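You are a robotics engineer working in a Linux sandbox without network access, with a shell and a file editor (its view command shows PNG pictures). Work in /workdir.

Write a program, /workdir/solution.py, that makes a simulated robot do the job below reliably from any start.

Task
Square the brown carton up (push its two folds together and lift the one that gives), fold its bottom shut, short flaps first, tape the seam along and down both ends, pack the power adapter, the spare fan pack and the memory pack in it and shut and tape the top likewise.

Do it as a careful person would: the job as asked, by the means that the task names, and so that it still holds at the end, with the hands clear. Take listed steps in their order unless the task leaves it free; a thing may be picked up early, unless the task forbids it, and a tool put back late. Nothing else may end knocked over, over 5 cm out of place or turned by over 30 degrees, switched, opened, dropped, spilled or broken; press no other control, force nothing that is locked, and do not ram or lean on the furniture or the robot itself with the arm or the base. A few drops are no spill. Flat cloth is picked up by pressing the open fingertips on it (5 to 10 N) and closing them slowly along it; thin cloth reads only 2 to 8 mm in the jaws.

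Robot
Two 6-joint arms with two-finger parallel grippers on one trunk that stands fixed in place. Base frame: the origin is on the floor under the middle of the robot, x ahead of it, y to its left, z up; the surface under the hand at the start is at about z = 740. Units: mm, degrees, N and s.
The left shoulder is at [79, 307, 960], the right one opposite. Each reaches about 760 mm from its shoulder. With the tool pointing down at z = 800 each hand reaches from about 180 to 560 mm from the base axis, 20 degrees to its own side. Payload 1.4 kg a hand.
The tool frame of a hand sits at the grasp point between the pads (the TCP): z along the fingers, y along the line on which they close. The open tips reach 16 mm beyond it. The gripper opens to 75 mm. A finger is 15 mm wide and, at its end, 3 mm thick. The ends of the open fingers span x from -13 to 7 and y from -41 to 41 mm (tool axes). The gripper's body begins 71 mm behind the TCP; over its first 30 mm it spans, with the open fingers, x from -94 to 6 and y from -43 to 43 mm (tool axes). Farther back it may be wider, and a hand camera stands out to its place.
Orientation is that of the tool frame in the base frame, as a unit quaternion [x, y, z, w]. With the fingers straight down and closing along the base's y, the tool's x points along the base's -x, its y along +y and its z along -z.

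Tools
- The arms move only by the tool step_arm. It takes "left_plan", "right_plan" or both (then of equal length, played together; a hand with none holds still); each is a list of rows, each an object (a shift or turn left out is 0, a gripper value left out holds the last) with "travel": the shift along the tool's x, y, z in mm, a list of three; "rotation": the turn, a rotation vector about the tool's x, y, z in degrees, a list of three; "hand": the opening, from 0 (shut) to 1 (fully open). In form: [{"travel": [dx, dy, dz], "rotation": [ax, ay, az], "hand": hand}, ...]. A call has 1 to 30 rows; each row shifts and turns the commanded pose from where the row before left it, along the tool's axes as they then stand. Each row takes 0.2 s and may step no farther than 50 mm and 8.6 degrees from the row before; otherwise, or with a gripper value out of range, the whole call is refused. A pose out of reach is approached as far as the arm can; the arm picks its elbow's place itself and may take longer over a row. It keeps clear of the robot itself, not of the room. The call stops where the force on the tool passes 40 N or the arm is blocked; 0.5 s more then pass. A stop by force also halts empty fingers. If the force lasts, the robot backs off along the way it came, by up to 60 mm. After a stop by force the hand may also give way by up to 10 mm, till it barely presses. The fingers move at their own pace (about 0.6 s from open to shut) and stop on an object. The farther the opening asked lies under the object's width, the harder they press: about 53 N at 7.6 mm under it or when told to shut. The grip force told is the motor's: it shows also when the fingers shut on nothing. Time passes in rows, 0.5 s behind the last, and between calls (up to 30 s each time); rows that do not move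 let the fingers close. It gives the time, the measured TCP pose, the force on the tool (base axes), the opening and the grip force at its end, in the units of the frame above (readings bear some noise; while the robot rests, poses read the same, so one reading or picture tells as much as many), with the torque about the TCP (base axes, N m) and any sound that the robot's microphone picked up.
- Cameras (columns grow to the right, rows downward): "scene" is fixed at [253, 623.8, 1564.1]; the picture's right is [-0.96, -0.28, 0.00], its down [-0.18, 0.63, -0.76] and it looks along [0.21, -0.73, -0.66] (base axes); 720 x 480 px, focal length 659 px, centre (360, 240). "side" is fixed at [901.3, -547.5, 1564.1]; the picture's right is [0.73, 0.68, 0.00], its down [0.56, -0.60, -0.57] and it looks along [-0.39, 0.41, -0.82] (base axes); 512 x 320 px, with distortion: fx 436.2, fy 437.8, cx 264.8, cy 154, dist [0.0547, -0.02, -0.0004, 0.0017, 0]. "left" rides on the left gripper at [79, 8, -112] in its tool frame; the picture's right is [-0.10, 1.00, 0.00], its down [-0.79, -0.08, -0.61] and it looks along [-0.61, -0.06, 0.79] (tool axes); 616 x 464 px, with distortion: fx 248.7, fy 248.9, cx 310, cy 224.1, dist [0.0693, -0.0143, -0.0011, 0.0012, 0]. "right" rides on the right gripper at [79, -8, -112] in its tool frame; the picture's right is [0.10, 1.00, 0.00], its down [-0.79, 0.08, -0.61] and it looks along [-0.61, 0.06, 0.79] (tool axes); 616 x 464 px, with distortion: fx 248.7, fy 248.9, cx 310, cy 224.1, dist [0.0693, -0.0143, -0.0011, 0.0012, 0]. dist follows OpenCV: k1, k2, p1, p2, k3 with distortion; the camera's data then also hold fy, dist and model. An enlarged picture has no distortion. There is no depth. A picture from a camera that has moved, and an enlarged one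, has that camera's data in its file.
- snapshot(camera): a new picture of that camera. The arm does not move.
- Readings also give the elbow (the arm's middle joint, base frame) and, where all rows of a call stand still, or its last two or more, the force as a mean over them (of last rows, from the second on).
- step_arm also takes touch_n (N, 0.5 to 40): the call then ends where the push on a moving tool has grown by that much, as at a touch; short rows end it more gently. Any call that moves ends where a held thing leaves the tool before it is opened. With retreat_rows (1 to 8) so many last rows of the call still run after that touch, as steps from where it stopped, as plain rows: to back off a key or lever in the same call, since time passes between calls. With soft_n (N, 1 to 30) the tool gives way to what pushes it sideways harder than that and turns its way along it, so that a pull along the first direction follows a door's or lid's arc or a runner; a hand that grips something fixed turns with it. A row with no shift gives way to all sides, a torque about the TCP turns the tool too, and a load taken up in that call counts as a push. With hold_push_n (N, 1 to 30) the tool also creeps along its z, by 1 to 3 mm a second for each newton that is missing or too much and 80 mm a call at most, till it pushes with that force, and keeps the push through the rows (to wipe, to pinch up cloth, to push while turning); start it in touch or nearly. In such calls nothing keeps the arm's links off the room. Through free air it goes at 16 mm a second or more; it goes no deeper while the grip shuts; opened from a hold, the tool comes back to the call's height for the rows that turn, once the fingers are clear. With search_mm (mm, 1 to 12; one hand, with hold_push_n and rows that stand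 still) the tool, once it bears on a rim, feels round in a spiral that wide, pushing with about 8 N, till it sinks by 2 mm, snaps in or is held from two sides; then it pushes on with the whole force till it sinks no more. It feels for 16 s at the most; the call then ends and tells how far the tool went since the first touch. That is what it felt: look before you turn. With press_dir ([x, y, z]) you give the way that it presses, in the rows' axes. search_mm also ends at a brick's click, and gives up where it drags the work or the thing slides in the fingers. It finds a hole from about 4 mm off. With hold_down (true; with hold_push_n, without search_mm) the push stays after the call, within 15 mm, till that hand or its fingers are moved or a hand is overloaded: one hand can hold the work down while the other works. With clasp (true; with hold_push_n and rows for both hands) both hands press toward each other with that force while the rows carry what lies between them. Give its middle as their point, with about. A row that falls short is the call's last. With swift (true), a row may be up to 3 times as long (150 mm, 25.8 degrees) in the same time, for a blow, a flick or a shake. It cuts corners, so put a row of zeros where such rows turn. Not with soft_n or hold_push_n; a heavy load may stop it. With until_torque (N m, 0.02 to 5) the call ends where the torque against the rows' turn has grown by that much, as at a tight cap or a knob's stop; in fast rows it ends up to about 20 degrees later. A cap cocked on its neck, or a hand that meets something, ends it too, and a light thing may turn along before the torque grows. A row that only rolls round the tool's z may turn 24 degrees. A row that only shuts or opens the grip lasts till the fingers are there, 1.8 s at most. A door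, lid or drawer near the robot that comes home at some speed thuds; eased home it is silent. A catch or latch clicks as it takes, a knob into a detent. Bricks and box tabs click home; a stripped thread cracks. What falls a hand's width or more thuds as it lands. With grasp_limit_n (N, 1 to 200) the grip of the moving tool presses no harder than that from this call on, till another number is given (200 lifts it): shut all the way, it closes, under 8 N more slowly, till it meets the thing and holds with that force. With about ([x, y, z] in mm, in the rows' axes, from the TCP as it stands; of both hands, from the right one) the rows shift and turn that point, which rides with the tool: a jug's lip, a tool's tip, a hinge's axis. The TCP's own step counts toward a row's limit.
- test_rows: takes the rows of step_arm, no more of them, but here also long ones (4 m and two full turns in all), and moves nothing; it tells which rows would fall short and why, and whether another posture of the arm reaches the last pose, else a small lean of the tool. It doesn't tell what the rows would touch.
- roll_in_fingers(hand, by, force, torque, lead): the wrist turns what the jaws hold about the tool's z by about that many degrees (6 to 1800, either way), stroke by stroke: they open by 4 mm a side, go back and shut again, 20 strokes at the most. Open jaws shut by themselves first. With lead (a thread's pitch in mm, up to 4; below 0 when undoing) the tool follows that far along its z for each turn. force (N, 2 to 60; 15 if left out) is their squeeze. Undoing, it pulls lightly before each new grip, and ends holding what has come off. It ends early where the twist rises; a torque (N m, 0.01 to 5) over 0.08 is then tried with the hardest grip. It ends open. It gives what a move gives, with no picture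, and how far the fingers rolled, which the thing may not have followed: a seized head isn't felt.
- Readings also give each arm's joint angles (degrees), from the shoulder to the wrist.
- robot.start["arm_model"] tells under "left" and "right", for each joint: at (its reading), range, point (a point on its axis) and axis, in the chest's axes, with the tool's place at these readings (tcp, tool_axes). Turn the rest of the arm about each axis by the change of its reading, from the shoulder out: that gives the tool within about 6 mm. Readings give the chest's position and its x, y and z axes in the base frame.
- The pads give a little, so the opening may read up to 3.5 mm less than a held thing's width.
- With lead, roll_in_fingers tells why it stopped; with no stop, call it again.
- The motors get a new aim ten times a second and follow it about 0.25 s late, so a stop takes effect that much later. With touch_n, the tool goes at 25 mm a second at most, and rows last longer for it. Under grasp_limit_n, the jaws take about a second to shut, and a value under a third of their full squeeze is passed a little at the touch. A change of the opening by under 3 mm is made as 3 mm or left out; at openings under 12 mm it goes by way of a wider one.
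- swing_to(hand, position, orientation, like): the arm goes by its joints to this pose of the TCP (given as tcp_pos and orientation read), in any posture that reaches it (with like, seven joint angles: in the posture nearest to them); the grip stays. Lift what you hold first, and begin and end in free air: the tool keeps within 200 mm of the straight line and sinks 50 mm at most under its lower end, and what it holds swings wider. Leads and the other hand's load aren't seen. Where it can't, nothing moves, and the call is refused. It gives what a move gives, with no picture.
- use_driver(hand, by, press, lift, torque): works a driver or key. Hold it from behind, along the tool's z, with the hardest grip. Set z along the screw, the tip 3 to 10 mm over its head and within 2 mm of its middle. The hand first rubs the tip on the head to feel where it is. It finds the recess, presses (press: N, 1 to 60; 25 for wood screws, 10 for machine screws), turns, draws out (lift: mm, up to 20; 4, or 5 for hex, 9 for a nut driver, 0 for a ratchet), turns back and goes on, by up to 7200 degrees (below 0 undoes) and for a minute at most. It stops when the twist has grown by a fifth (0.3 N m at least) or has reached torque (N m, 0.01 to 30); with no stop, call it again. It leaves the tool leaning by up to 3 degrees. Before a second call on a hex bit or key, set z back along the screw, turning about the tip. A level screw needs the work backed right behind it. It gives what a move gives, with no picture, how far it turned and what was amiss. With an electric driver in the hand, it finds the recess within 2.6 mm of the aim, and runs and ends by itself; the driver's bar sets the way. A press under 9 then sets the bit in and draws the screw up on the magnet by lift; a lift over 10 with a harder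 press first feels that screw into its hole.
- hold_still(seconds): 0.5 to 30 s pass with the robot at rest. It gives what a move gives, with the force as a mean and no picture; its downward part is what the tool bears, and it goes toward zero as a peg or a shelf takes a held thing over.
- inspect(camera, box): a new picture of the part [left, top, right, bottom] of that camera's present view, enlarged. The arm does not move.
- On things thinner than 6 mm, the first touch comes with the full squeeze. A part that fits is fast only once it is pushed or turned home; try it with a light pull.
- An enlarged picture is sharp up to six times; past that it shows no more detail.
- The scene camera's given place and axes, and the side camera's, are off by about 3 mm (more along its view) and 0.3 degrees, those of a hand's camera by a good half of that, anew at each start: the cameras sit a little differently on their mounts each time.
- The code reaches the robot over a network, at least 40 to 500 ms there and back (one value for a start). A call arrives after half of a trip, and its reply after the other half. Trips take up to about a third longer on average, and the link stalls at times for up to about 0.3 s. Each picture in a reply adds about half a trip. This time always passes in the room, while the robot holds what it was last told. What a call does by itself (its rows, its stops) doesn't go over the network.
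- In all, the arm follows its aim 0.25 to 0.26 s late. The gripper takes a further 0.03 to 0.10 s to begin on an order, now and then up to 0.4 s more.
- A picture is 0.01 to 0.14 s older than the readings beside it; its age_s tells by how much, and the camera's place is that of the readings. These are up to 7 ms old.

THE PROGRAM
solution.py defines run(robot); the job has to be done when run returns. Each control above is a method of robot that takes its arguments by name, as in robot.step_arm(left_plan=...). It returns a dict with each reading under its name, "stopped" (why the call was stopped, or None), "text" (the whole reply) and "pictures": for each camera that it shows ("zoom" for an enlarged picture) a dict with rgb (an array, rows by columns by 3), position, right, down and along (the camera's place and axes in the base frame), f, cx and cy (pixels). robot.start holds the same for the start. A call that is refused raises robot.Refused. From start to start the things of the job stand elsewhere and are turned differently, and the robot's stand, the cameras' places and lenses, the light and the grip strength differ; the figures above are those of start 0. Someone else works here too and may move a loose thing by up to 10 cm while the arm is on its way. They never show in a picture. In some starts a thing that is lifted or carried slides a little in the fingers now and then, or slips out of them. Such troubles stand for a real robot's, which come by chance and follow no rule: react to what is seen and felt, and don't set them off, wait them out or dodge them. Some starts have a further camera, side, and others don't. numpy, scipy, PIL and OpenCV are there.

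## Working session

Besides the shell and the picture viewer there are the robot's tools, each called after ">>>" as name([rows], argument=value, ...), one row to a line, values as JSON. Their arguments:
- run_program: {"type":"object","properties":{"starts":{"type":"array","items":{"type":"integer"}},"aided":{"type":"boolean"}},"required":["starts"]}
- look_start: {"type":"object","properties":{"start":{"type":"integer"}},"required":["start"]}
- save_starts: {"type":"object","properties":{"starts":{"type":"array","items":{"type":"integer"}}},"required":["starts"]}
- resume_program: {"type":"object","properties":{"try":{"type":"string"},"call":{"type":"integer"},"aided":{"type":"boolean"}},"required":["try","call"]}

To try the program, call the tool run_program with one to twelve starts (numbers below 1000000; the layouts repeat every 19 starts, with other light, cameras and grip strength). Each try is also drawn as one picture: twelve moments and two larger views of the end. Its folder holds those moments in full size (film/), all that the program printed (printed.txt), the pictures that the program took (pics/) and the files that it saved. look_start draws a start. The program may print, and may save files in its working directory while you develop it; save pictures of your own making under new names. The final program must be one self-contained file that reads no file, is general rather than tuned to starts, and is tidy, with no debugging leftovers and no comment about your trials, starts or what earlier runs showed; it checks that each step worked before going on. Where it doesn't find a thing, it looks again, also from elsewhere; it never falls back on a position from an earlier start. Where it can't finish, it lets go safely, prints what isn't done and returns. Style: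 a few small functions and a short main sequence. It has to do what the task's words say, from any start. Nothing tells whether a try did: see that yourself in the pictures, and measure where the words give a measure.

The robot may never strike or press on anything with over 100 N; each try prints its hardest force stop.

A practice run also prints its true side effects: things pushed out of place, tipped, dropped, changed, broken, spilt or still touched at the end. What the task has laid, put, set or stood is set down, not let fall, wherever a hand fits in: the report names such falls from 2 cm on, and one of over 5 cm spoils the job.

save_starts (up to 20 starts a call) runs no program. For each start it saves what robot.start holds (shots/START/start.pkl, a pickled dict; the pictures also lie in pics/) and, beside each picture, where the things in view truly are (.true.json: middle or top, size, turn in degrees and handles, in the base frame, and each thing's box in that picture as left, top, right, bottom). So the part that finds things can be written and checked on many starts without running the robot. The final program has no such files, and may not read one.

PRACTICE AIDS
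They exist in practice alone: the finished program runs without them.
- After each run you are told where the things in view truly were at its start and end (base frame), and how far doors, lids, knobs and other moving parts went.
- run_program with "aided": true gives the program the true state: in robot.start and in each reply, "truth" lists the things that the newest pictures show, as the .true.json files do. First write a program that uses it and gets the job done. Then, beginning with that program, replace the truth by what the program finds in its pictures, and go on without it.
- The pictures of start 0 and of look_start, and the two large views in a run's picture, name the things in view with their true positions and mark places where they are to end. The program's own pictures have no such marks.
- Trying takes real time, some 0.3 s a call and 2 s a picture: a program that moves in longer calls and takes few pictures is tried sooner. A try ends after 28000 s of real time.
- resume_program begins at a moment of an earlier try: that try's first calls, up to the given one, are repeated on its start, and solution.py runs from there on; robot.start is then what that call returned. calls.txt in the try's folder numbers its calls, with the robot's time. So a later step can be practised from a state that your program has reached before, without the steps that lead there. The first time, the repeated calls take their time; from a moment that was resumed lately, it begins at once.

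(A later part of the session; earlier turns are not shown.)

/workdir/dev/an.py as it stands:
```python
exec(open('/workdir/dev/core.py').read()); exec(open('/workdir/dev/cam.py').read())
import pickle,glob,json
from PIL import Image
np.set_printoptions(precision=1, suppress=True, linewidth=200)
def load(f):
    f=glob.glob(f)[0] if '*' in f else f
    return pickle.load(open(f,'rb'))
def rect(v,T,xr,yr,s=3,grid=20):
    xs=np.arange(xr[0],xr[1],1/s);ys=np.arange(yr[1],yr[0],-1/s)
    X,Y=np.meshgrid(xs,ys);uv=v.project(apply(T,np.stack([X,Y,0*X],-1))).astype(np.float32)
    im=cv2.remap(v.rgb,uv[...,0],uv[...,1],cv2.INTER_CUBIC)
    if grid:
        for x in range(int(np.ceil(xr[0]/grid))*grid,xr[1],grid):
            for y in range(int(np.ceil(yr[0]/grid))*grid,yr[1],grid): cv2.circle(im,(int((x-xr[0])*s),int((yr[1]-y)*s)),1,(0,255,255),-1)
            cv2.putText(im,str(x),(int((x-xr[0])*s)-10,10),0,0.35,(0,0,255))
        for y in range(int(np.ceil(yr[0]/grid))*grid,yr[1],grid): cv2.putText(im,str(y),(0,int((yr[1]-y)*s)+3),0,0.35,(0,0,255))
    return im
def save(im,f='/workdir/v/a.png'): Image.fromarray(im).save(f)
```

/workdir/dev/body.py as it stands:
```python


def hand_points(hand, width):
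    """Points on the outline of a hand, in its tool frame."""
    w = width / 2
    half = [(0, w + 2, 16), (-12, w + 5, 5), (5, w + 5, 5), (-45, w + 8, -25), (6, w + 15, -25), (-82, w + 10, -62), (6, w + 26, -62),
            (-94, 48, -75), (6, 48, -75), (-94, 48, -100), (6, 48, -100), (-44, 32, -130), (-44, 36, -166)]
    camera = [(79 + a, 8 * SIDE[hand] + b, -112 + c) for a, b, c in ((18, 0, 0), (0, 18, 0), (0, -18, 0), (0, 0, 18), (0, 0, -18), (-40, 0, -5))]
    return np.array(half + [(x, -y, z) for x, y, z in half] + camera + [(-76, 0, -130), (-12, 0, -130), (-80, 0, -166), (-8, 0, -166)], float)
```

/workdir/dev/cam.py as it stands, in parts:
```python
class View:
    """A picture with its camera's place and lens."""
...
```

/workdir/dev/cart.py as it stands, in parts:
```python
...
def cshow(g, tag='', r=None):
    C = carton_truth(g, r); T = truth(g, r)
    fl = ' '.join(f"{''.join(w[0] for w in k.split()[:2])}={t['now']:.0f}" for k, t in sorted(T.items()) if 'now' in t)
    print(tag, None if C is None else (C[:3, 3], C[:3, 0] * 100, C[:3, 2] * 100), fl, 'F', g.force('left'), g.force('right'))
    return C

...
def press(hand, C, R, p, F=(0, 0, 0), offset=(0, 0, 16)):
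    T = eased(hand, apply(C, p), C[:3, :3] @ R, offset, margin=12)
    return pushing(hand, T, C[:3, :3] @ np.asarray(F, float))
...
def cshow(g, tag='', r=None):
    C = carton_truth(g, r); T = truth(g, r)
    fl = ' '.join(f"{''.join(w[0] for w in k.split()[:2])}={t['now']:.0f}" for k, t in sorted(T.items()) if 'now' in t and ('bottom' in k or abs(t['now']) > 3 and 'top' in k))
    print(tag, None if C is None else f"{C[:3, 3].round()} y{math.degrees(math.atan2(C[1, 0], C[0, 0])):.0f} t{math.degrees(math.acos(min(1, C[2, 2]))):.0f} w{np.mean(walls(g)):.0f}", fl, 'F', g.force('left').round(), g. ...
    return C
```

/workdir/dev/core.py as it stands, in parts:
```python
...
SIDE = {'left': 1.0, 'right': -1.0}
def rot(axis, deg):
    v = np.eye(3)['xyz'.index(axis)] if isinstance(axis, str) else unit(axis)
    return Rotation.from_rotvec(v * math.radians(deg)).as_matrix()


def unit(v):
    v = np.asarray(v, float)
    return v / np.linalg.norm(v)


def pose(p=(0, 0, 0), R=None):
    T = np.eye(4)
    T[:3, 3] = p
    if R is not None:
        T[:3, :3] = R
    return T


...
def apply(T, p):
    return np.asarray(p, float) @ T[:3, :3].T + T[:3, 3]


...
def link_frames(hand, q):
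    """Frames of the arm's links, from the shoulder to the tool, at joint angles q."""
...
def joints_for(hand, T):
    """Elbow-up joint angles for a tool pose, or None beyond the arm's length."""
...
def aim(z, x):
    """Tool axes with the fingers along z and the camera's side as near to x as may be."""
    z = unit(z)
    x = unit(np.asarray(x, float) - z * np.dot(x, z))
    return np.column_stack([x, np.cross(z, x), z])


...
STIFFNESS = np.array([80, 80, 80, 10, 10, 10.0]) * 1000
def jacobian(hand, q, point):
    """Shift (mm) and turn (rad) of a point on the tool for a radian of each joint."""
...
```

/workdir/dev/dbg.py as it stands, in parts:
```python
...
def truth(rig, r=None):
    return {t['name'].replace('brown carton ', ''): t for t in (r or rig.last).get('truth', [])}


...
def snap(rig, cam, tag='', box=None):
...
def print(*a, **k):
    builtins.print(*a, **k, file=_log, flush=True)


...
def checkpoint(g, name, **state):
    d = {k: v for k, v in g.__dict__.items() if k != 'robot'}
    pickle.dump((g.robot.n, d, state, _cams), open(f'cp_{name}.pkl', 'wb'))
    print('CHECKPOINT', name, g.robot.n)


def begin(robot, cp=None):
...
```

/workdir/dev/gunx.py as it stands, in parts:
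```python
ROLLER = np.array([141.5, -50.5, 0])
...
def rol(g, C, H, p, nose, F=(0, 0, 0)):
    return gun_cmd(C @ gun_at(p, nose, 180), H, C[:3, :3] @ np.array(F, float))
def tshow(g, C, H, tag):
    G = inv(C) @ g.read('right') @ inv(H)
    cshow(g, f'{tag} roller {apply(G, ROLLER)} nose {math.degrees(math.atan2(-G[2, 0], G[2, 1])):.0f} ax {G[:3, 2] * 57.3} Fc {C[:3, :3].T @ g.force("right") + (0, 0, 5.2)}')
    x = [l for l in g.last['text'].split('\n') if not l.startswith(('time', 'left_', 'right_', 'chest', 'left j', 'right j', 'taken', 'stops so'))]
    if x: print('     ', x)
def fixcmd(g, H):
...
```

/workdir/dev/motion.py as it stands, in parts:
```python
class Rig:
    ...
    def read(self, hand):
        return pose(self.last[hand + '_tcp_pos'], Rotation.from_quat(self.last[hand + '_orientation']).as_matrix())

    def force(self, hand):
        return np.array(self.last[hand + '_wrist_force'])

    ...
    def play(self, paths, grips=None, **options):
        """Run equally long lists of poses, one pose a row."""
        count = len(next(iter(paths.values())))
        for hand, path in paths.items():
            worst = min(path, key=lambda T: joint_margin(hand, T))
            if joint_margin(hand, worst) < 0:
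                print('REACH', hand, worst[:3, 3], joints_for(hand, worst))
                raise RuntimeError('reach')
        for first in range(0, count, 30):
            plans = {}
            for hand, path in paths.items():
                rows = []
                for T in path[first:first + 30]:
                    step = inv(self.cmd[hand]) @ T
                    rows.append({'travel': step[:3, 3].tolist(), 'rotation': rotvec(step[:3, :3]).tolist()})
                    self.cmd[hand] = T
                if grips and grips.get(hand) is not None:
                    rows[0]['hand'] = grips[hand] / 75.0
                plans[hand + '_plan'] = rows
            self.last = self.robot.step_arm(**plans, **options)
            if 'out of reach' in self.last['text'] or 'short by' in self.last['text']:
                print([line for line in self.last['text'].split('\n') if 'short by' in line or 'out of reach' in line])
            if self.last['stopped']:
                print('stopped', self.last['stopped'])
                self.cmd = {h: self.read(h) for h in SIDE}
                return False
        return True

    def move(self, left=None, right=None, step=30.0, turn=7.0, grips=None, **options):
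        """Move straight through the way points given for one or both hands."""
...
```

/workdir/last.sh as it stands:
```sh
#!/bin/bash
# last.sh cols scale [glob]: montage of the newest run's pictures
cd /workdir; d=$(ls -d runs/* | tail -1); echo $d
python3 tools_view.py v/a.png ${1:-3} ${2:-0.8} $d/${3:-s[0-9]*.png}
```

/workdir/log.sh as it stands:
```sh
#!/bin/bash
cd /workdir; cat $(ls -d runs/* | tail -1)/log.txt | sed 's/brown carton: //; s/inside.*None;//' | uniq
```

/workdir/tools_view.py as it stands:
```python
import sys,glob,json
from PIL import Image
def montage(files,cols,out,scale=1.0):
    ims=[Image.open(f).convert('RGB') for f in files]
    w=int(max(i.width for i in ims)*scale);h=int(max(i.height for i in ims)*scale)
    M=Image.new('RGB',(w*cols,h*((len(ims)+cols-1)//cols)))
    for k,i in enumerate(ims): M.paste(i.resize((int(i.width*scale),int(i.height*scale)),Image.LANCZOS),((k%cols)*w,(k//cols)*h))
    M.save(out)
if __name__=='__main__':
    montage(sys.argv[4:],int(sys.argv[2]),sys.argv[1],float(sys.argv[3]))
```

View /workdir/v/a.png

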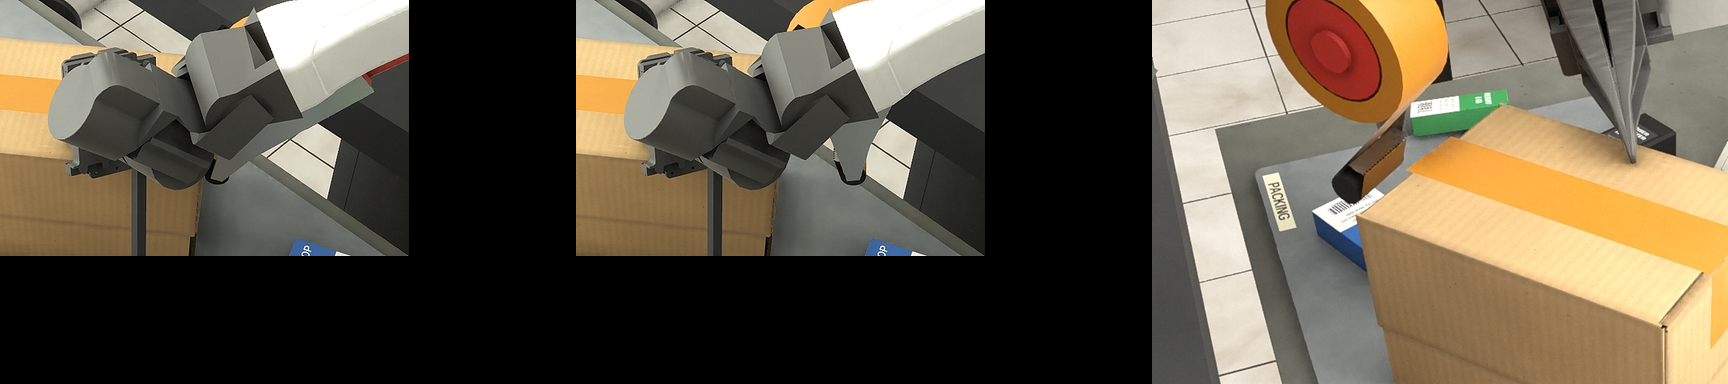

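```bash
cd /workdir/dev; cat > e31.py <<'EOF'
def run(robot):
    try: go(robot)
    except SystemExit: print('ABORT')
def go(robot):
    g, s = begin(robot, ('049', 'corner')); H = s['H']; C = s['C']
    def way(*pts):
        n = 0
        for p, nose, F in pts:
            g.move(right=rol(g, C, H, p, nose, F), step=4, turn=3); tshow(g, C, H, (p, F)); n += g.last['text'].count('rip,') + g.last['text'].count(': rip')
        return n
    for nose in (38, 22, 8):
        if way(((133, -3, 44), nose, (0, 0, 0)), ((122, -3, 42), nose, (-4, 0, 0)), ((122, -3, 30), nose, (-4, 0, 0)), ((122, -3, 15), nose, (-4, 0, 0)), ((122, -3, -5), nose, (-4, 0, 0))): break
        way(((133, -3, 10), nose, (0, 0, 0)))
    checkpoint(g, 'low', H=H, C=C); snap(g, 'right')
EOF
./mk.sh core.py motion.py dbg.py body.py cart.py gunx.py plan.py e31.py; python3 dry.py 049 corner
```

```text
dry ok
```

>>> resume_program(try="049_start15", call=150, aided=true)

```text
start 15: the program ran to its end; ended at 403 s after 19 calls; force stops 0; side effects: parcel back bottom is still touched; pk gun is still touched; picture: runs/050_start15/film.png
truly, at the start (base frame, mm): brown carton middle [375.0, -129.0, 750.0], turned -90.0 degrees; power adapter middle [526.0, 106.0, 763.0], turned -71.0 degrees; brown carton inside top [335.0, -129.0, 826.0], turned -90.0 degrees; spare fan pack middle [302.0, 67.0, 761.0], turned -155.0 degrees; memory pack middle [420.0, 240.0, 757.0], turned -104.0 degrees; brown carton back wall middle [375.0, -279.0, 759.0], turned to 178.0 degrees (shut 90.0, open 0.0); grey work board middle [405.0, -204.0, 744.0], turned -90.0 degrees; brown carton back bottom flap middle [292.0, -279.0, 759.0], turned to 0.0 degrees (shut 90.0, open 0.0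); brown carton right wall middle [375.0, -314.0, 752.0], turned to 2.0 degrees (shut 90.0, open 0.0); brown carton back top flap middle [459.0, -278.0, 759.0], turned to 0.0 degrees (shut 90.0, open 0.0); brown carton right bottom flap middle [296.0, -314.0, 752.0], turned to -0.0 degrees (shut 90.0, open 0.0); brown carton left wall middle [375.0, -94.0, 756.0], turned to 2.0 degrees (shut 90.0, open 0.0); brown carton front bottom flap middle [291.0, -129.0, 750.0], turned to 0.0 degrees (shut 90.0, open 0.0); brown carton right top flap middle [455.0, -313.0, 752.0], turned to -0.0 degrees (shut 90.0, open 0.0); brown carton front top flap middle [459.0, -128.0, 750.0], turned to 0.0 degrees (shut 90.0, open 0.0); brown carton left bottom flap middle [295.0, -94.0, 756.0], turned to 0.0 degrees (shut 90.0, open 0.0)
truly, at the end (base frame, mm): brown carton middle [339.0, -197.0, 869.0], turned -52.0 degrees; power adapter middle [526.0, 106.0, 763.0], turned -71.0 degrees; brown carton inside top [400.0, -150.0, 909.0], turned -52.0 degrees; spare fan pack middle [300.0, 85.0, 761.0], turned -158.0 degrees; memory pack middle [420.0, 242.0, 757.0], turned -103.0 degrees; brown carton back bottom flap middle [431.0, -127.0, 915.0], turned to 90.3 degrees (shut 90.0, open 0.0); brown carton back wall middle [461.0, -103.0, 869.0], turned to 90.5 degrees (shut 90.0, open 0.0); red tape gun middle [235.0, 62.0, 950.0], turned -50.0 degrees; brown carton right bottom flap middle [446.0, -208.0, 911.0], turned to 90.0 degrees (shut 90.0, open 0.0); brown carton left bottom flap middle [355.0, -92.0, 911.0], turned to 90.3 degrees (shut 90.0, open 0.0); brown carton front bottom flap middle [369.0, -173.0, 915.0], turned to 90.3 degrees (shut 90.0, open 0.0); brown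 carton right wall middle [469.0, -238.0, 869.0], turned to 89.5 degrees (shut 90.0, open 0.0); brown carton back top flap middle [461.0, -103.0, 786.0], turned to 0.2 degrees (shut 90.0, open 0.0); brown carton left wall middle [332.0, -62.0, 869.0], turned to 89.5 degrees (shut 90.0, open 0.0); brown carton right top flap middle [469.0, -238.0, 790.0], turned to -0.0 degrees (shut 90.0, open 0.0); brown carton left top flap middle [332.0, -62.0, 790.0], turned to 1.0 degrees (shut 90.0, open 0.0)
truly, parts that move: brown carton back wall turns from 90 (shut) to 0 (open) degrees: 178 at the start, 90.5 to 178 on the way, 90.5 at the end; brown carton back bottom flap turns from 90 (shut) to 0 (open) degrees: 0 at the start, 0 to 90.3 on the way, 90.3 at the end; brown carton right wall turns from 90 (shut) to 0 (open) degrees: 2 at the start, 2 to 89.5 on the way, 89.5 at the end; brown carton back top flap turns from 90 (shut) to 0 (open) degrees: 0 at the start, 0 to 0.3 on the way, 0.2 at the end; brown carton right bottom flap turns from 90 (shut) to 0 (open) degrees: -0 at the start, -0 to 90 on the way, 90 at the end; brown carton left wall turns from 90 (shut) to 0 (open) degrees: 2 at the start, 2 to 89.5 on the way, 89.5 at the end; brown carton front bottom flap turns from 90 (shut) to 0 (open) degrees: 0 at the start, 0 to 90.3 on the way, 90.3 at the end; brown carton right top flap turns from 90 (shut) to 0 (open) degrees: -0 at the start, -0 to -0 on the way, -0 at the end
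```

```bash
cd /workdir; ./log.sh | sed 's/ w90 bb=90 fb=90 lb=90 rb=90//'
```

```text
((133, -3, 44), (0, 0, 0)) roller [132.2   0.1  46.8] nose 38 ax [ 0.1 57.3  0.1] Fc [-1.1  0.1  1.9] [ 400. -151.  869.] y128 t0 F [ 2. -1. 10.] [ 1. -1. -3.]
((122, -3, 42), (-4, 0, 0)) roller [94.1 11.7 61.4] nose 33 ax [ 3.6 57.2  0.6] Fc [ 0.8 -0.5  2.4] [ 400. -151.  869.] y128 t0 F [ 1.  0. 11.] [-0.  1. -3.]
((122, -3, 30), (-4, 0, 0)) roller [81.3 20.  60.3] nose 30 ax [ 4.6 57.1  1.5] Fc [0.1 1.2 3.1] [ 400. -151.  869.] y128 t0 F [-0. -1. 10.] [-1. -1. -2.]
((122, -3, 15), (-4, 0, 0)) roller [73.4 23.8 59.4] nose 28 ax [ 5.2 57.   1.6] Fc [ 1.1 -1.2  6.7] [ 400. -151.  869.] y128 t0 F [ 0.  1. 11.] [0. 2. 2.]
((122, -3, -5), (-4, 0, 0)) roller [59.9 30.8 58.3] nose 23 ax [ 6.4 56.9  2.1] Fc [ 1.4 -0.5  9. ] [ 400. -151.  869.] y128 t0 F [ 0. -0. 11.] [-0.  1.  4.]
((133, -3, 10), (0, 0, 0)) roller [91.7 16.7 58.4] nose 29 ax [ 4.3 57.1  0.4] Fc [-1.2  0.1  8.5] [ 400. -151.  869.] y128 t0 F [-0. -1. 11.] [ 1. -1.  3.]
      ['heard: rip']
((133, -3, 44), (0, 0, 0)) roller [133.8  -0.5  48.4] nose 23 ax [ 0.5 57.3 -0.2] Fc [ 0.4 -0.2  2.3] [ 400. -151.  869.] y128 t0 F [-0.  0. 11.] [-0.  0. -3.]
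((122, -3, 42), (-4, 0, 0)) roller [96.8 19.4 61.3] nose 16 ax [ 4.4 57.1  1.8] Fc [0.6 0.9 1.3] [ 400. -151.  869.] y128 t0 F [-1. -0. 11.] [-1. -0. -4.]
((122, -3, 30), (-4, 0, 0)) roller [92.2 22.4 60.5] nose 15 ax [ 4.7 57.1  1.9] Fc [0.8 0.4 3.8] [ 400. -151.  869.] y128 t0 F [-0. -0. 10.] [-1.  0. -1.]
((122, -3, 15), (-4, 0, 0)) roller [86.4 25.6 59.8] nose 12 ax [ 5.2 57.   2.6] Fc [0.7 0.4 6.2] [ 400. -151.  869.] y128 t0 F [ 0.  0. 10.] [-1.  0.  1.]
((122, -3, -5), (-4, 0, 0)) roller [77.8 32.3 59.1] nose 7 ax [ 6.2 56.8  4. ] Fc [0.5 0.2 8.1] [ 400. -151.  869.] y128 t0 F [-0. -0. 10.] [-0.  0.  3.]
((133, -3, 10), (0, 0, 0)) roller [102.   22.4  58.5] nose 12 ax [ 4.3 57.1  2.3] Fc [-0.5  1.9  8. ] [ 400. -151.  869.] y128 t0 F [ 0. -0. 11.] [-1. -2.  3.]
((133, -3, 44), (0, 0, 0)) roller [132.1   2.   47.5] nose 8 ax [ 0.8 57.3  0.5] Fc [-1.4 -0.3  1.6] [ 400. -151.  869.] y128 t0 F [-0.  0. 10.] [ 1. -1. -4.]
((122, -3, 42), (-4, 0, 0)) roller [105.5  15.1  59.9] nose 3 ax [ 3.7 57.1  2. ] Fc [ 1.3 -0.9  1.6] [ 400. -151.  869.] y128 t0 F [-0. -1. 11.] [-0.  2. -4.]
((122, -3, 30), (-4, 0, 0)) roller [102.9  17.1  59.1] nose 2 ax [ 4.2 57.1  2.4] Fc [1.1 0.6 3.7] [ 400. -151.  869.] y128 t0 F [ 0.  0. 10.] [-1.  0. -2.]
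((122, -3, 15), (-4, 0, 0)) roller [100.5  19.6  59.1] nose -2 ax [ 4.5 57.   3.8] Fc [ 1.1 -1.4  4.9] [ 400. -151.  869.] y128 t0 F [ 0. -1. 11.] [ 0.  2. -0.]
((122, -3, -5), (-4, 0, 0)) roller [98.7 21.1 57.7] nose -7 ax [ 4.9 56.8  5.6] Fc [0.4 1.1 9.4] [ 400. -151.  869.] y128 t0 F [ 0.  0. 11.] [-1. -0.  4.]
((133, -3, 10), (0, 0, 0)) roller [134.    1.4  18.9] nose 7 ax [ 0.5 57.3  0.8] Fc [0.2 0.7 0. ] [ 400. -151.  869.] y128 t0 F [-0.  0. 10.] [-1. -0. -5.]
CHECKPOINT low 168
```

```bash
cd /workdir; ls runs/050*/film runs/049*/ | head -50; python3 - <<'EOF'
from PIL import Image
import glob
a=Image.open(glob.glob('/workdir/runs/049*/s03*.png')[0]); print(a.size)
b=Image.open(sorted(glob.glob('/workdir/runs/047*/s01*.png'))[0])
im=Image.new('RGB',(1440,480)); im.paste(a.crop((200,100,560,340)).resize((720,480),Image.BICUBIC),(0,0)); im.paste(b,(720,0)); im.save('v/a.png')
EOF
```

```text
runs/049_start15/:
calls.txt
cp_corner.pkl
cp_cut.pkl
cp_low.pkl
film
film.png
log.txt
pics
printed.txt
s01__side.pkl
s01__side.png
s02__side.pkl
s02__side.png
s03__scene.pkl
s03__scene.png
solution.py

runs/050_start15/film:
00_329s.png
01_329s.png
02_347s.png
03_347s.png
04_347s.png
05_368s.png
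06_368s.png
07_388s.png
08_388s.png
09_388s.png
10_403s.png
11_403s.png
(720, 480)
```

View /workdir/v/a.png

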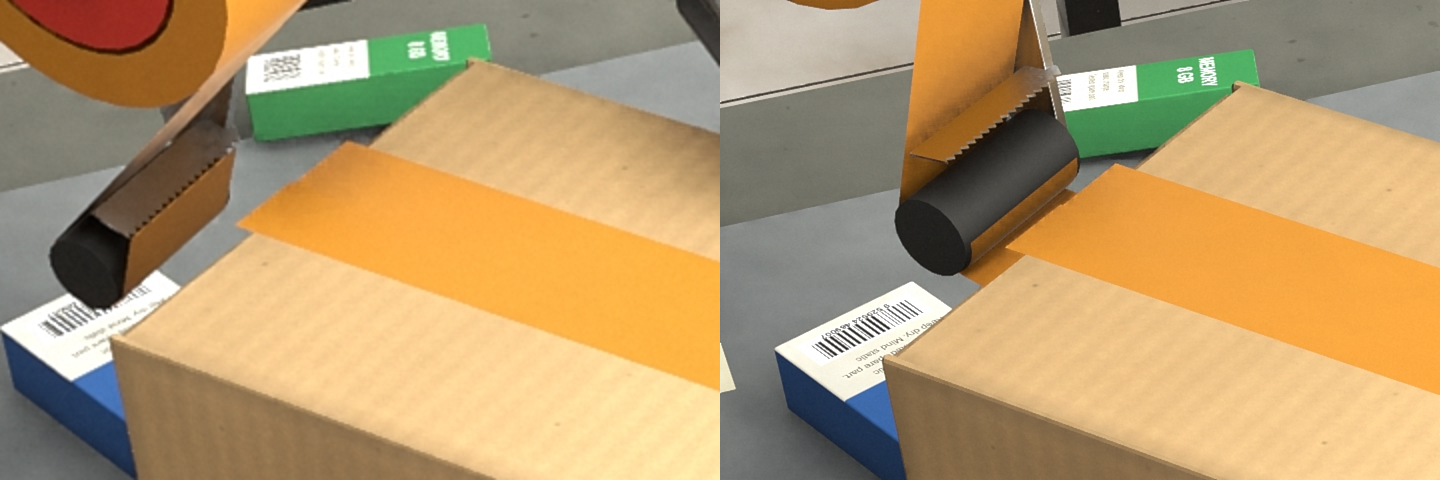

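View /workdir/runs/050_start15/film.png

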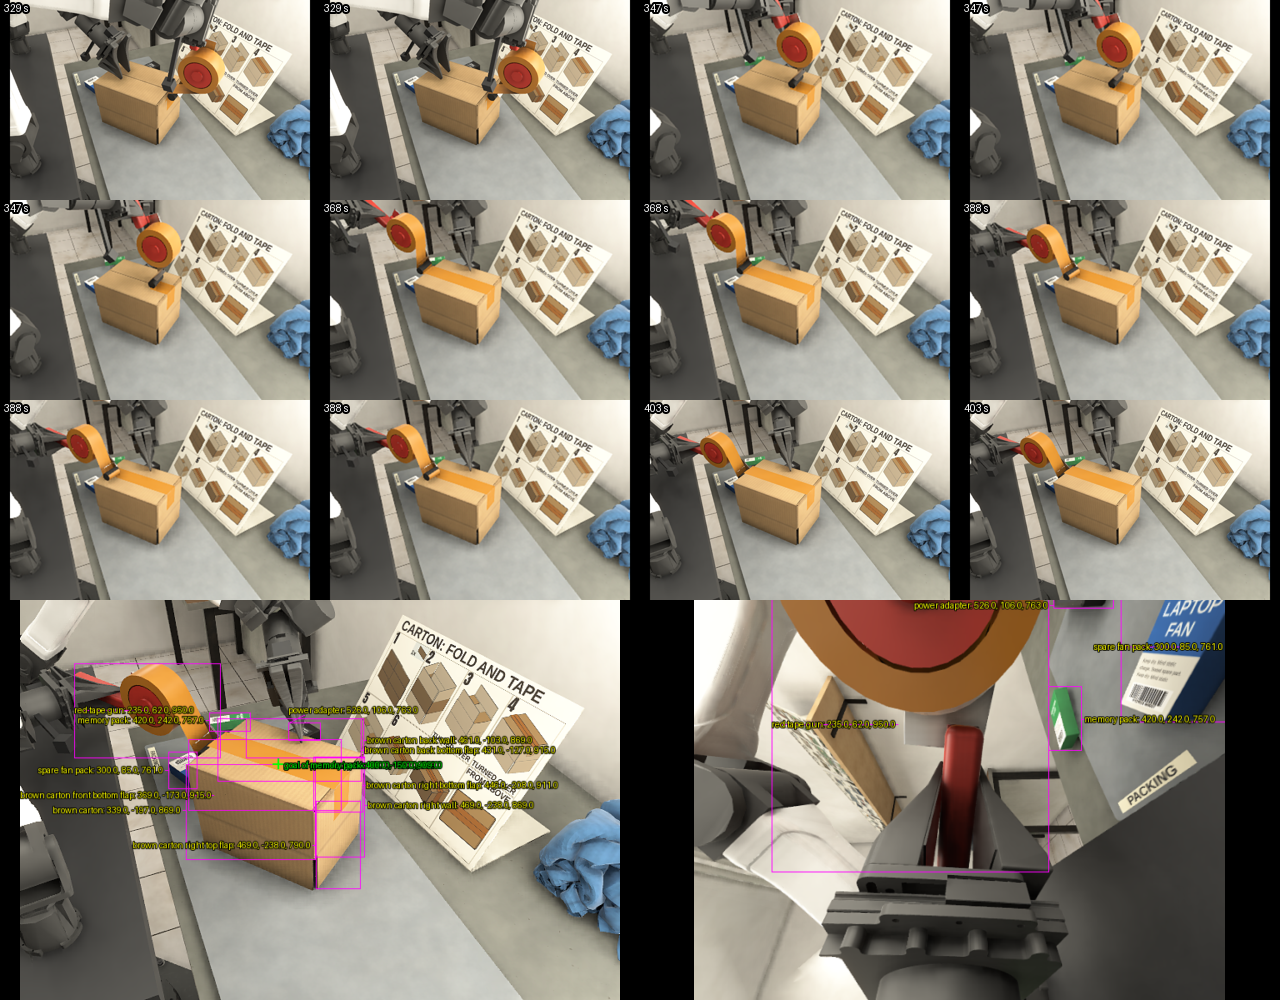

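```bash
cd /workdir/dev; cat > e31.py <<'EOF'
def run(robot):
    try: go(robot)
    except SystemExit: print('ABORT')
def go(robot):
    g, s = begin(robot, ('049', 'corner')); H = s['H']; C = s['C']
    def way(*pts):
        n = 0
        for p, nose, F in pts:
            g.move(right=rol(g, C, H, p, nose, F), step=4, turn=3); tshow(g, C, H, (p, F)); n += g.last['text'].count('rip,') + g.last['text'].count(': rip')
        return n
    way(((136, -3, 44), 40, (0, 0, 0)))
    for nose in (38, 22, 8):
        if way(((133, -3, 22), nose, (0, 0, 0)), ((122, -3, 22), nose, (-4, 0, 0)), ((122, -3, 34), nose, (-4, 0, 0)), ((122, -3, 15), nose, (-4, 0, 0)), ((122, -3, -10), nose, (-4, 0, 0))): break
    checkpoint(g, 'low', H=H, C=C)
EOF
./mk.sh core.py motion.py dbg.py body.py cart.py gunx.py plan.py e31.py; python3 dry.py 049 corner
```

```text
dry ok
```

>>> resume_program(try="049_start15", call=150, aided=true)

```text
start 15: the program ran to its end; ended at 378 s after 6 calls; force stops 0; side effects: parcel back bottom is still touched; pk gun is still touched; picture: runs/051_start15/film.png
truly, at the start (base frame, mm): brown carton middle [375.0, -129.0, 750.0], turned -90.0 degrees; power adapter middle [526.0, 106.0, 763.0], turned -71.0 degrees; brown carton inside top [335.0, -129.0, 826.0], turned -90.0 degrees; spare fan pack middle [302.0, 67.0, 761.0], turned -155.0 degrees; memory pack middle [420.0, 240.0, 757.0], turned -104.0 degrees; brown carton back wall middle [375.0, -279.0, 759.0], turned to 178.0 degrees (shut 90.0, open 0.0); grey work board middle [405.0, -204.0, 744.0], turned -90.0 degrees; brown carton back bottom flap middle [292.0, -279.0, 759.0], turned to 0.0 degrees (shut 90.0, open 0.0); brown carton right wall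 middle [375.0, -314.0, 752.0], turned to 2.0 degrees (shut 90.0, open 0.0); brown carton back top flap middle [459.0, -278.0, 759.0], turned to 0.0 degrees (shut 90.0, open 0.0); brown carton right bottom flap middle [296.0, -314.0, 752.0], turned to -0.0 degrees (shut 90.0, open 0.0); brown carton left wall middle [375.0, -94.0, 756.0], turned to 2.0 degrees (shut 90.0, open 0.0); brown carton front bottom flap middle [291.0, -129.0, 750.0], turned to 0.0 degrees (shut 90.0, open 0.0); brown carton right top flap middle [455.0, -313.0, 752.0], turned to -0.0 degrees (shut 90.0, open 0.0); brown carton front top flap middle [459.0, -128.0, 750.0], turned to 0.0 degrees (shut 90.0, open 0.0); brown carton left bottom flap middle [295.0, -94.0, 756.0], turned to 0.0 degrees (shut 90.0, open 0.0)
truly, at the end (base frame, mm): brown carton middle [339.0, -197.0, 869.0], turned -52.0 degrees; power adapter middle [526.0, 106.0, 763.0], turned -71.0 degrees; brown carton inside top [400.0, -150.0, 909.0], turned -52.0 degrees; spare fan pack middle [300.0, 85.0, 761.0], turned -158.0 degrees; memory pack middle [420.0, 242.0, 757.0], turned -103.0 degrees; brown carton back bottom flap middle [431.0, -127.0, 915.0], turned to 90.3 degrees (shut 90.0, open 0.0); brown carton back wall middle [461.0, -104.0, 869.0], turned to 90.5 degrees (shut 90.0, open 0.0); red tape gun middle [273.0, 13.0, 992.0], turned -49.0 degrees; brown carton right bottom flap middle [446.0, -208.0, 911.0], turned to 90.0 degrees (shut 90.0, open 0.0); brown carton front bottom flap middle [369.0, -174.0, 915.0], turned to 90.3 degrees (shut 90.0, open 0.0); brown carton right wall middle [469.0, -238.0, 869.0], turned to 89.5 degrees (shut 90.0, open 0.0); brown carton back top flap middle [461.0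, -104.0, 786.0], turned to 0.2 degrees (shut 90.0, open 0.0); brown carton left wall middle [332.0, -62.0, 869.0], turned to 89.5 degrees (shut 90.0, open 0.0); brown carton right top flap middle [469.0, -239.0, 790.0], turned to -0.0 degrees (shut 90.0, open 0.0); brown carton left top flap middle [332.0, -63.0, 790.0], turned to 1.0 degrees (shut 90.0, open 0.0); brown carton front top flap middle [340.0, -197.0, 786.0], turned to 1.2 degrees (shut 90.0, open 0.0)
truly, parts that move: brown carton back wall turns from 90 (shut) to 0 (open) degrees: 178 at the start, 90.5 to 178 on the way, 90.5 at the end; brown carton back bottom flap turns from 90 (shut) to 0 (open) degrees: 0 at the start, 0 to 90.3 on the way, 90.3 at the end; brown carton right wall turns from 90 (shut) to 0 (open) degrees: 2 at the start, 2 to 89.5 on the way, 89.5 at the end; brown carton back top flap turns from 90 (shut) to 0 (open) degrees: 0 at the start, 0 to 0.2 on the way, 0.2 at the end; brown carton right bottom flap turns from 90 (shut) to 0 (open) degrees: -0 at the start, -0 to 90 on the way, 90 at the end; brown carton left wall turns from 90 (shut) to 0 (open) degrees: 2 at the start, 2 to 89.5 on the way, 89.5 at the end; brown carton front bottom flap turns from 90 (shut) to 0 (open) degrees: 0 at the start, 0 to 90.3 on the way, 90.3 at the end; brown carton right top flap turns from 90 (shut) to 0 (open) degrees: -0 at the start, -0 to -0 on the way, -0 at the end
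```

```bash
cd /workdir; ./log.sh | sed 's/ w90 bb=90 fb=90 lb=90 rb=90//'
```

```text
((136, -3, 44), (0, 0, 0)) roller [136.6  -0.8  46.9] nose 41 ax [ 0.3 57.3 -0.3] Fc [-0.8 -0.2  2.6] [ 400. -151.  869.] y128 t0 w90 bb=90 fb=90 rb=90 F [ 0. -1. 10.] [ 1. -0. -3.]
((133, -3, 22), (0, 0, 0)) roller [135.8  -2.9  27.5] nose 39 ax [ 0.6 57.3 -0.7] Fc [0.4 0.6 2.5] [ 400. -151.  869.] y128 t0 w90 bb=90 fb=90 rb=90 F [-1.  1. 10.] [-1.  0. -3.]
((122, -3, 22), (-4, 0, 0)) roller [119.8   1.   28.5] nose 37 ax [ 1.2 57.3 -0.4] Fc [ 3.8 -1.   1.2] [ 400. -151.  869.] y128 t0 w90 bb=90 fb=90 rb=90 F [ 0. -0. 11.] [-2.  4. -4.]
      ['heard: rip']
((122, -3, 34), (-4, 0, 0)) roller [119.    1.4  37.3] nose 37 ax [ 1.1 57.3 -0.1] Fc [ 3.4 -0.4 -0.6] [ 400. -151.  869.] y128 t0 w90 bb=90 fb=90 rb=90 F [ 1. -1. 11.] [-2.  3. -6.]
((122, -3, 15), (-4, 0, 0)) roller [119.3   0.8  24.9] nose 38 ax [ 1.2 57.3 -0.6] Fc [3.9 0.6 1.5] [ 400. -151.  869.] y128 t0 w90 bb=90 fb=90 rb=90 F [ 0. -1. 10.] [-3.  3. -4.]
((122, -3, -10), (-4, 0, 0)) roller [120.4   1.1  -1.1] nose 38 ax [ 1.2 57.3 -0.7] Fc [3.4 0.5 2.4] [ 400. -151.  869.] y128 t0 w90 bb=90 fb=90 rb=90 F [ 1. -0. 12.] [-2.  2. -3.]
CHECKPOINT low 156
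```

```bash
cd /workdir/dev; cat >> gunx.py <<'EOF'
def guess(g, h):
    T = g.read(h); q = joints_for(h, T)
    w = np.r_[g.force(h), 1000 * np.array(g.last[h + '_torque'])]
    g.cmd[h] = link_frames(h, q - np.degrees(jacobian(h, q, T[:3, 3]).T @ w / STIFFNESS))[-1]
def leave(g, h, T):
    guess(g, h); g.move(**{h: T}); g.cmd[h] = g.read(h)
def lookat(hand, eye, target):
    d = unit(np.array(target, float) - eye)
    R = aim(d, (0, 0, -1)) @ rot('y', 37.7)
    return pose(eye - R @ (79, 8 * SIDE[hand], -112), R)
def endwall(g, C, H):
    leave(g, 'left', press('left', C, aim((-0.5, 0.7, -0.5), (0, 0, -1)), (50, -130, 110)))
    g.move(right=[rol(g, C, H, (170, 0, 110), 60), rol(g, C, H, (-130, 60, 110), 80)])
    g.move(left=[press('left', C, aim((-0.7, 0.3, -0.7), (0, 0, -1)), (200, -50, 130)), lookat('left', apply(C, (330, 0, 190)), apply(C, (110, 0, 0)))], grips={'left': 75})
    snap(g, 'left')
EOF
cat > e32.py <<'EOF'
def run(robot):
    try: go(robot)
    except SystemExit: print('ABORT')
def go(robot):
    g, s = begin(robot, ('051', 'low')); H = s['H']; C = s['C']
    def way(*pts):
        for p, nose, F in pts:
            g.move(right=rol(g, C, H, p, nose, F), step=4, turn=3); tshow(g, C, H, (p, F))
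    way(((122, -3, -25), 38, (-4, 0, 0)), ((124, -3, -25), 58, (-3, 0, 0)), ((160, -3, -20), 58, (0, 0, 0)))
    endwall(g, C, H)
EOF
./mk.sh core.py motion.py dbg.py body.py cart.py gunx.py plan.py e32.py; python3 dry.py 051 low
```

```text
dry ok
```

>>> resume_program(try="051_start15", call=156, aided=true)

```text
start 15: the program ran to its end; ended at 397 s after 7 calls; force stops 0; side effects: pk gun is still touched; picture: runs/052_start15/film.png
truly, at the start (base frame, mm): brown carton middle [375.0, -129.0, 750.0], turned -90.0 degrees; power adapter middle [526.0, 106.0, 763.0], turned -71.0 degrees; brown carton inside top [335.0, -129.0, 826.0], turned -90.0 degrees; spare fan pack middle [302.0, 67.0, 761.0], turned -155.0 degrees; memory pack middle [420.0, 240.0, 757.0], turned -104.0 degrees; brown carton back wall middle [375.0, -279.0, 759.0], turned to 178.0 degrees (shut 90.0, open 0.0); grey work board middle [405.0, -204.0, 744.0], turned -90.0 degrees; brown carton back bottom flap middle [292.0, -279.0, 759.0], turned to 0.0 degrees (shut 90.0, open 0.0); brown carton right wall middle [375.0, -314.0, 752.0], turned to 2.0 degrees (shut 90.0, open 0.0); brown carton back top flap middle [459.0, -278.0, 759.0], turned to 0.0 degrees (shut 90.0, open 0.0); brown carton right bottom flap middle [296.0, -314.0, 752.0], turned to -0.0 degrees (shut 90.0, open 0.0); brown carton left wall middle [375.0, -94.0, 756.0], turned to 2.0 degrees (shut 90.0, open 0.0); brown carton front bottom flap middle [291.0, -129.0, 750.0], turned to 0.0 degrees (shut 90.0, open 0.0); brown carton right top flap middle [455.0, -313.0, 752.0], turned to -0.0 degrees (shut 90.0, open 0.0); brown carton front top flap middle [459.0, -128.0,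 750.0], turned to 0.0 degrees (shut 90.0, open 0.0); brown carton left bottom flap middle [295.0, -94.0, 756.0], turned to 0.0 degrees (shut 90.0, open 0.0)
truly, at the end (base frame, mm): brown carton middle [340.0, -197.0, 869.0], turned -52.0 degrees; power adapter middle [526.0, 106.0, 763.0], turned -71.0 degrees; brown carton inside top [400.0, -150.0, 909.0], turned -52.0 degrees; spare fan pack middle [300.0, 85.0, 761.0], turned -158.0 degrees; memory pack middle [420.0, 242.0, 757.0], turned -103.0 degrees; red tape gun middle [449.0, -309.0, 1136.0], turned -35.0 degrees; brown carton left wall middle [332.0, -62.0, 869.0], turned to 89.5 degrees (shut 90.0, open 0.0); brown carton left bottom flap middle [355.0, -92.0, 911.0], turned to 90.3 degrees (shut 90.0, open 0.0); brown carton left top flap middle [333.0, -63.0, 790.0], turned to 1.0 degrees (shut 90.0, open 0.0); brown carton front bottom flap middle [370.0, -174.0, 915.0], turned to 90.2 degrees (shut 90.0, open 0.0); brown carton back bottom flap middle [432.0, -127.0, 915.0], turned to 90.3 degrees (shut 90.0, open 0.0); brown carton back wall middle [462.0, -104.0, 869.0], turned to 90.5 degrees (shut 90.0, open 0.0); brown carton right bottom flap middle [446.0, -208.0, 911.0], turned to 90.0 degrees (shut 90.0, open 0.0); brown carton front top flap middle [340.0, -197.0, 786.0], turned to 0.9 degrees (shut 90.0, open 0.0); brown carton back top flap middle [462.0, -104.0, 786.0], turned to 0.5 degrees (shut 90.0, open 0.0); brown carton right wall middle [470.0, -238.0, 869.0], turned to 89.5 degrees (shut 90.0, open 0.0)
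truly, parts that move: brown carton back wall turns from 90 (shut) to 0 (open) degrees: 178 at the start, 90.5 to 178 on the way, 90.5 at the end; brown carton back bottom flap turns from 90 (shut) to 0 (open) degrees: 0 at the start, 0 to 90.3 on the way, 90.3 at the end; brown carton right wall turns from 90 (shut) to 0 (open) degrees: 2 at the start, 2 to 89.5 on the way, 89.5 at the end; brown carton back top flap turns from 90 (shut) to 0 (open) degrees: 0 at the start, 0 to 0.5 on the way, 0.5 at the end; brown carton right bottom flap turns from 90 (shut) to 0 (open) degrees: -0 at the start, -0 to 90 on the way, 90 at the end; brown carton left wall turns from 90 (shut) to 0 (open) degrees: 2 at the start, 2 to 89.5 on the way, 89.5 at the end; brown carton front bottom flap turns from 90 (shut) to 0 (open) degrees: 0 at the start, 0 to 90.3 on the way, 90.2 at the end; brown carton right top flap turns from 90 (shut) to 0 (open) degrees: -0 at the start, -0 to -0 on the way, -0 at the end
```

```bash
cd /workdir; ./log.sh | sed 's/ w90 bb=90 fb=90 lb=90 rb=90//'; ./last.sh 1 1.3
```

```text
((122, -3, -25), (-4, 0, 0)) roller [121.    0.9 -17.1] nose 38 ax [ 1.2 57.3 -0.7] Fc [3.6 0.6 1.6] [ 400. -151.  869.] y128 t0 w90 bb=90 fb=90 rb=90 F [ 1. -0. 12.] [-3.  2. -4.]
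((124, -3, -25), (-3, 0, 0)) roller [125.1 -12.9  -8.6] nose 58 ax [ 0.5 57.2 -2.5] Fc [ 3.9 -0.   2. ] [ 401. -150.  869.] y128 t0 w90 bb=90 fb=90 rb=90 F [-0. -0. 11.] [-2.  3. -3.]
((160, -3, -20), (0, 0, 0)) roller [161.8  -4.6 -14.7] nose 59 ax [ 0.6 57.3 -0.7] Fc [ 0.9 -0.2  1.6] [ 401. -150.  869.] y128 t0 w90 bb=90 fb=90 rb=90 F [ 1.  0. 11.] [-0.  1. -4.]
runs/052_start15
```

View /workdir/v/a.png

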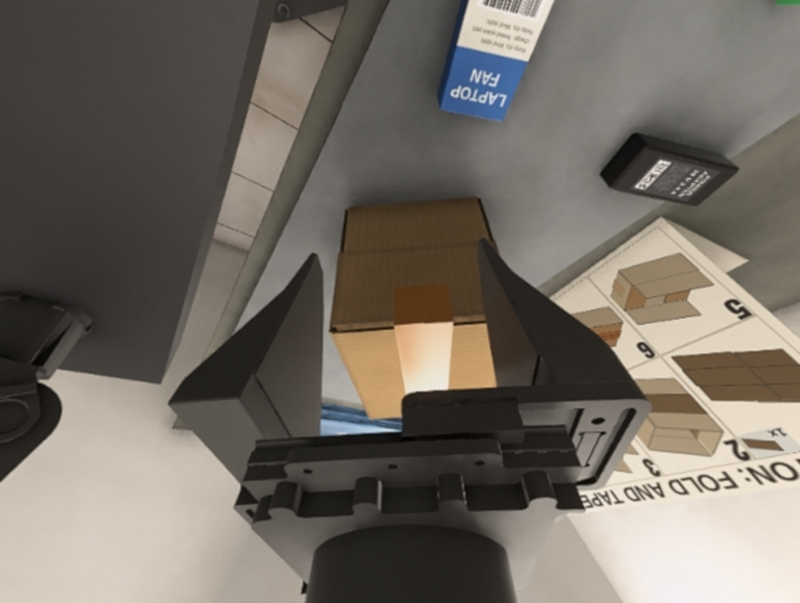

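```bash
cd /workdir/dev; cat > t.py <<'EOF'
exec(open('an.py').read())
C=pose((400.5,-150.5,869),rot('z',128))
ims=[]
for f,e in (('/workdir/runs/052*/s01*.pkl',1),('/workdir/runs/049*/s03*.pkl',-1),('/workdir/runs/048*/s03*.pkl',-1),('/workdir/runs/048*/s02*.pkl',-1)):
    v=View(load(f)['pic'])
    T=C@pose((113.5*e,0,0),np.column_stack([(0,e,0),(0,0,1),(e,0,0)]))
    ims.append(rect(v,T,(-90,90),(-70,80),2,20))
save(np.hstack(ims))
EOF
python3 t.py; ls /workdir/runs/052*/film; python3 -c "
from PIL import Image; import glob
print(Image.open(sorted(glob.glob('/workdir/runs/052*/film/*'))[-1]).size)"; python3 ../tools_view.py ../v/b.png 2 1 $(ls /workdir/runs/052*/film/* | sed -n '1p;4p;7p;12p')
```

```text
00_361s.png
01_361s.png
02_361s.png
03_383s.png
04_383s.png
05_383s.png
06_383s.png
07_383s.png
08_383s.png
09_397s.png
10_397s.png
11_397s.png
(640, 400)
```

View /workdir/v/a.png

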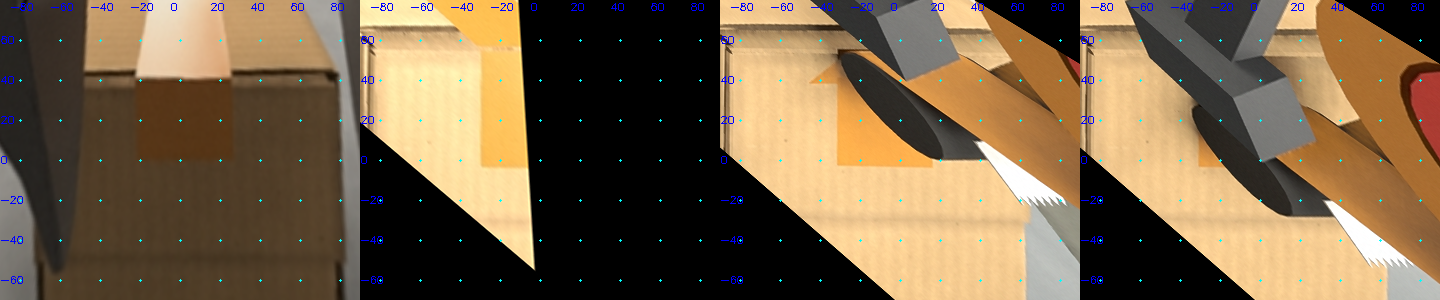

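View /workdir/v/b.png

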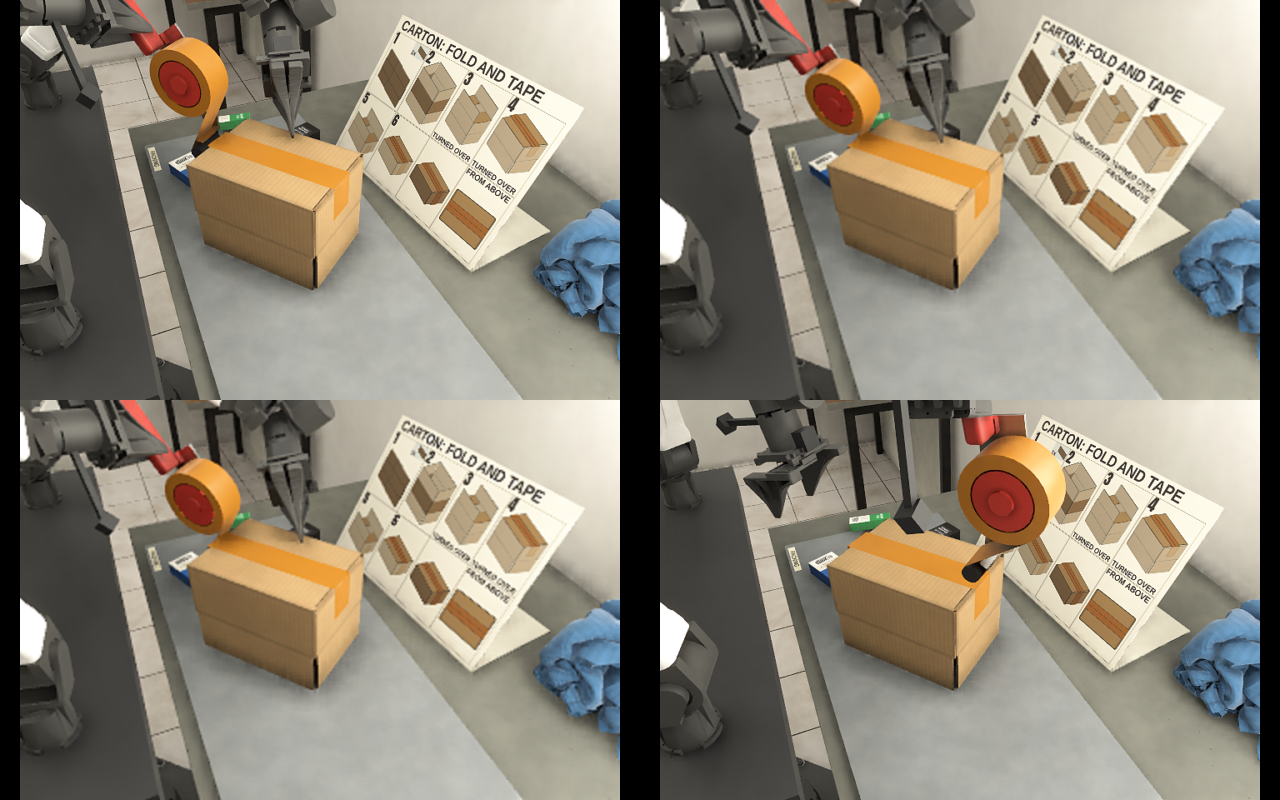

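```bash
cd /workdir/dev; python3 - <<'EOF'
s=open('motion.py').read()
s=s.replace("""            if self.last['stopped']:
                print('stopped'""","""            if 'heard' in self.last['text']:
                print('     ', [line for line in self.last['text'].split('\\n') if 'heard' in line][0])
            if self.last['stopped']:
                print('stopped'""")
open('motion.py','w').write(s)
s=open('gunx.py').read()
s=s.replace("'taken', 'stops so'))]\n    if x","'taken', 'stops so', 'heard'))]\n    if x")
s=s.replace("""    cshow(g, f'{tag} roller {apply(G, ROLLER)} nose {math.degrees(math.atan2(-G[2, 0], G[2, 1])):.0f} ax {G[:3, 2] * 57.3} Fc {C[:3, :3].T @ g.force("right") + (0, 0, 5.2)}')""",
"""    t = truth(g).get('red tape gun'); d = t and C[:3, :3].T @ (t['centre'] - (C @ G)[:3, 3])
    print(f'{tag} roller {apply(G, ROLLER)} nose {math.degrees(math.atan2(-G[2, 0], G[2, 1])):.0f} ax {G[[0, 2], 2] * 57.3} Fc {C[:3, :3].T @ g.force("right") + (0, 0, 5.2)} true-read {d}')""")
open('gunx.py','w').write(s)
EOF
cat > e31.py <<'EOF'
def run(robot):
    try: go(robot)
    except SystemExit: print('ABORT')
def go(robot):
    g, s = begin(robot, ('049', 'corner')); H = s['H']; C = s['C']
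    def way(*pts):
        for p, nose, F in pts:
            g.move(right=rol(g, C, H, p, nose, F), step=4, turn=3); tshow(g, C, H, (p, F))
    way(((136, -5, 44), 40, (0, 0, 0)), ((133, -5, 28), 24, (0, 0, 0)))
    way(*[((122, -5, z), 24, (-4, 0, 0)) for z in (28, 18, 8, -2, -12, -22)])
    print(truth(g).get('red tape gun'))
    way(*[((123, -3, -22), n, (-3, 0, 0)) for n in (36, 48, 60)], ((160, -3, -20), 58, (0, 0, 0)))
    endwall(g, C, H)
EOF
./mk.sh core.py motion.py dbg.py body.py cart.py gunx.py plan.py e31.py; python3 dry.py 049 corner
```

```text
dry ok
```

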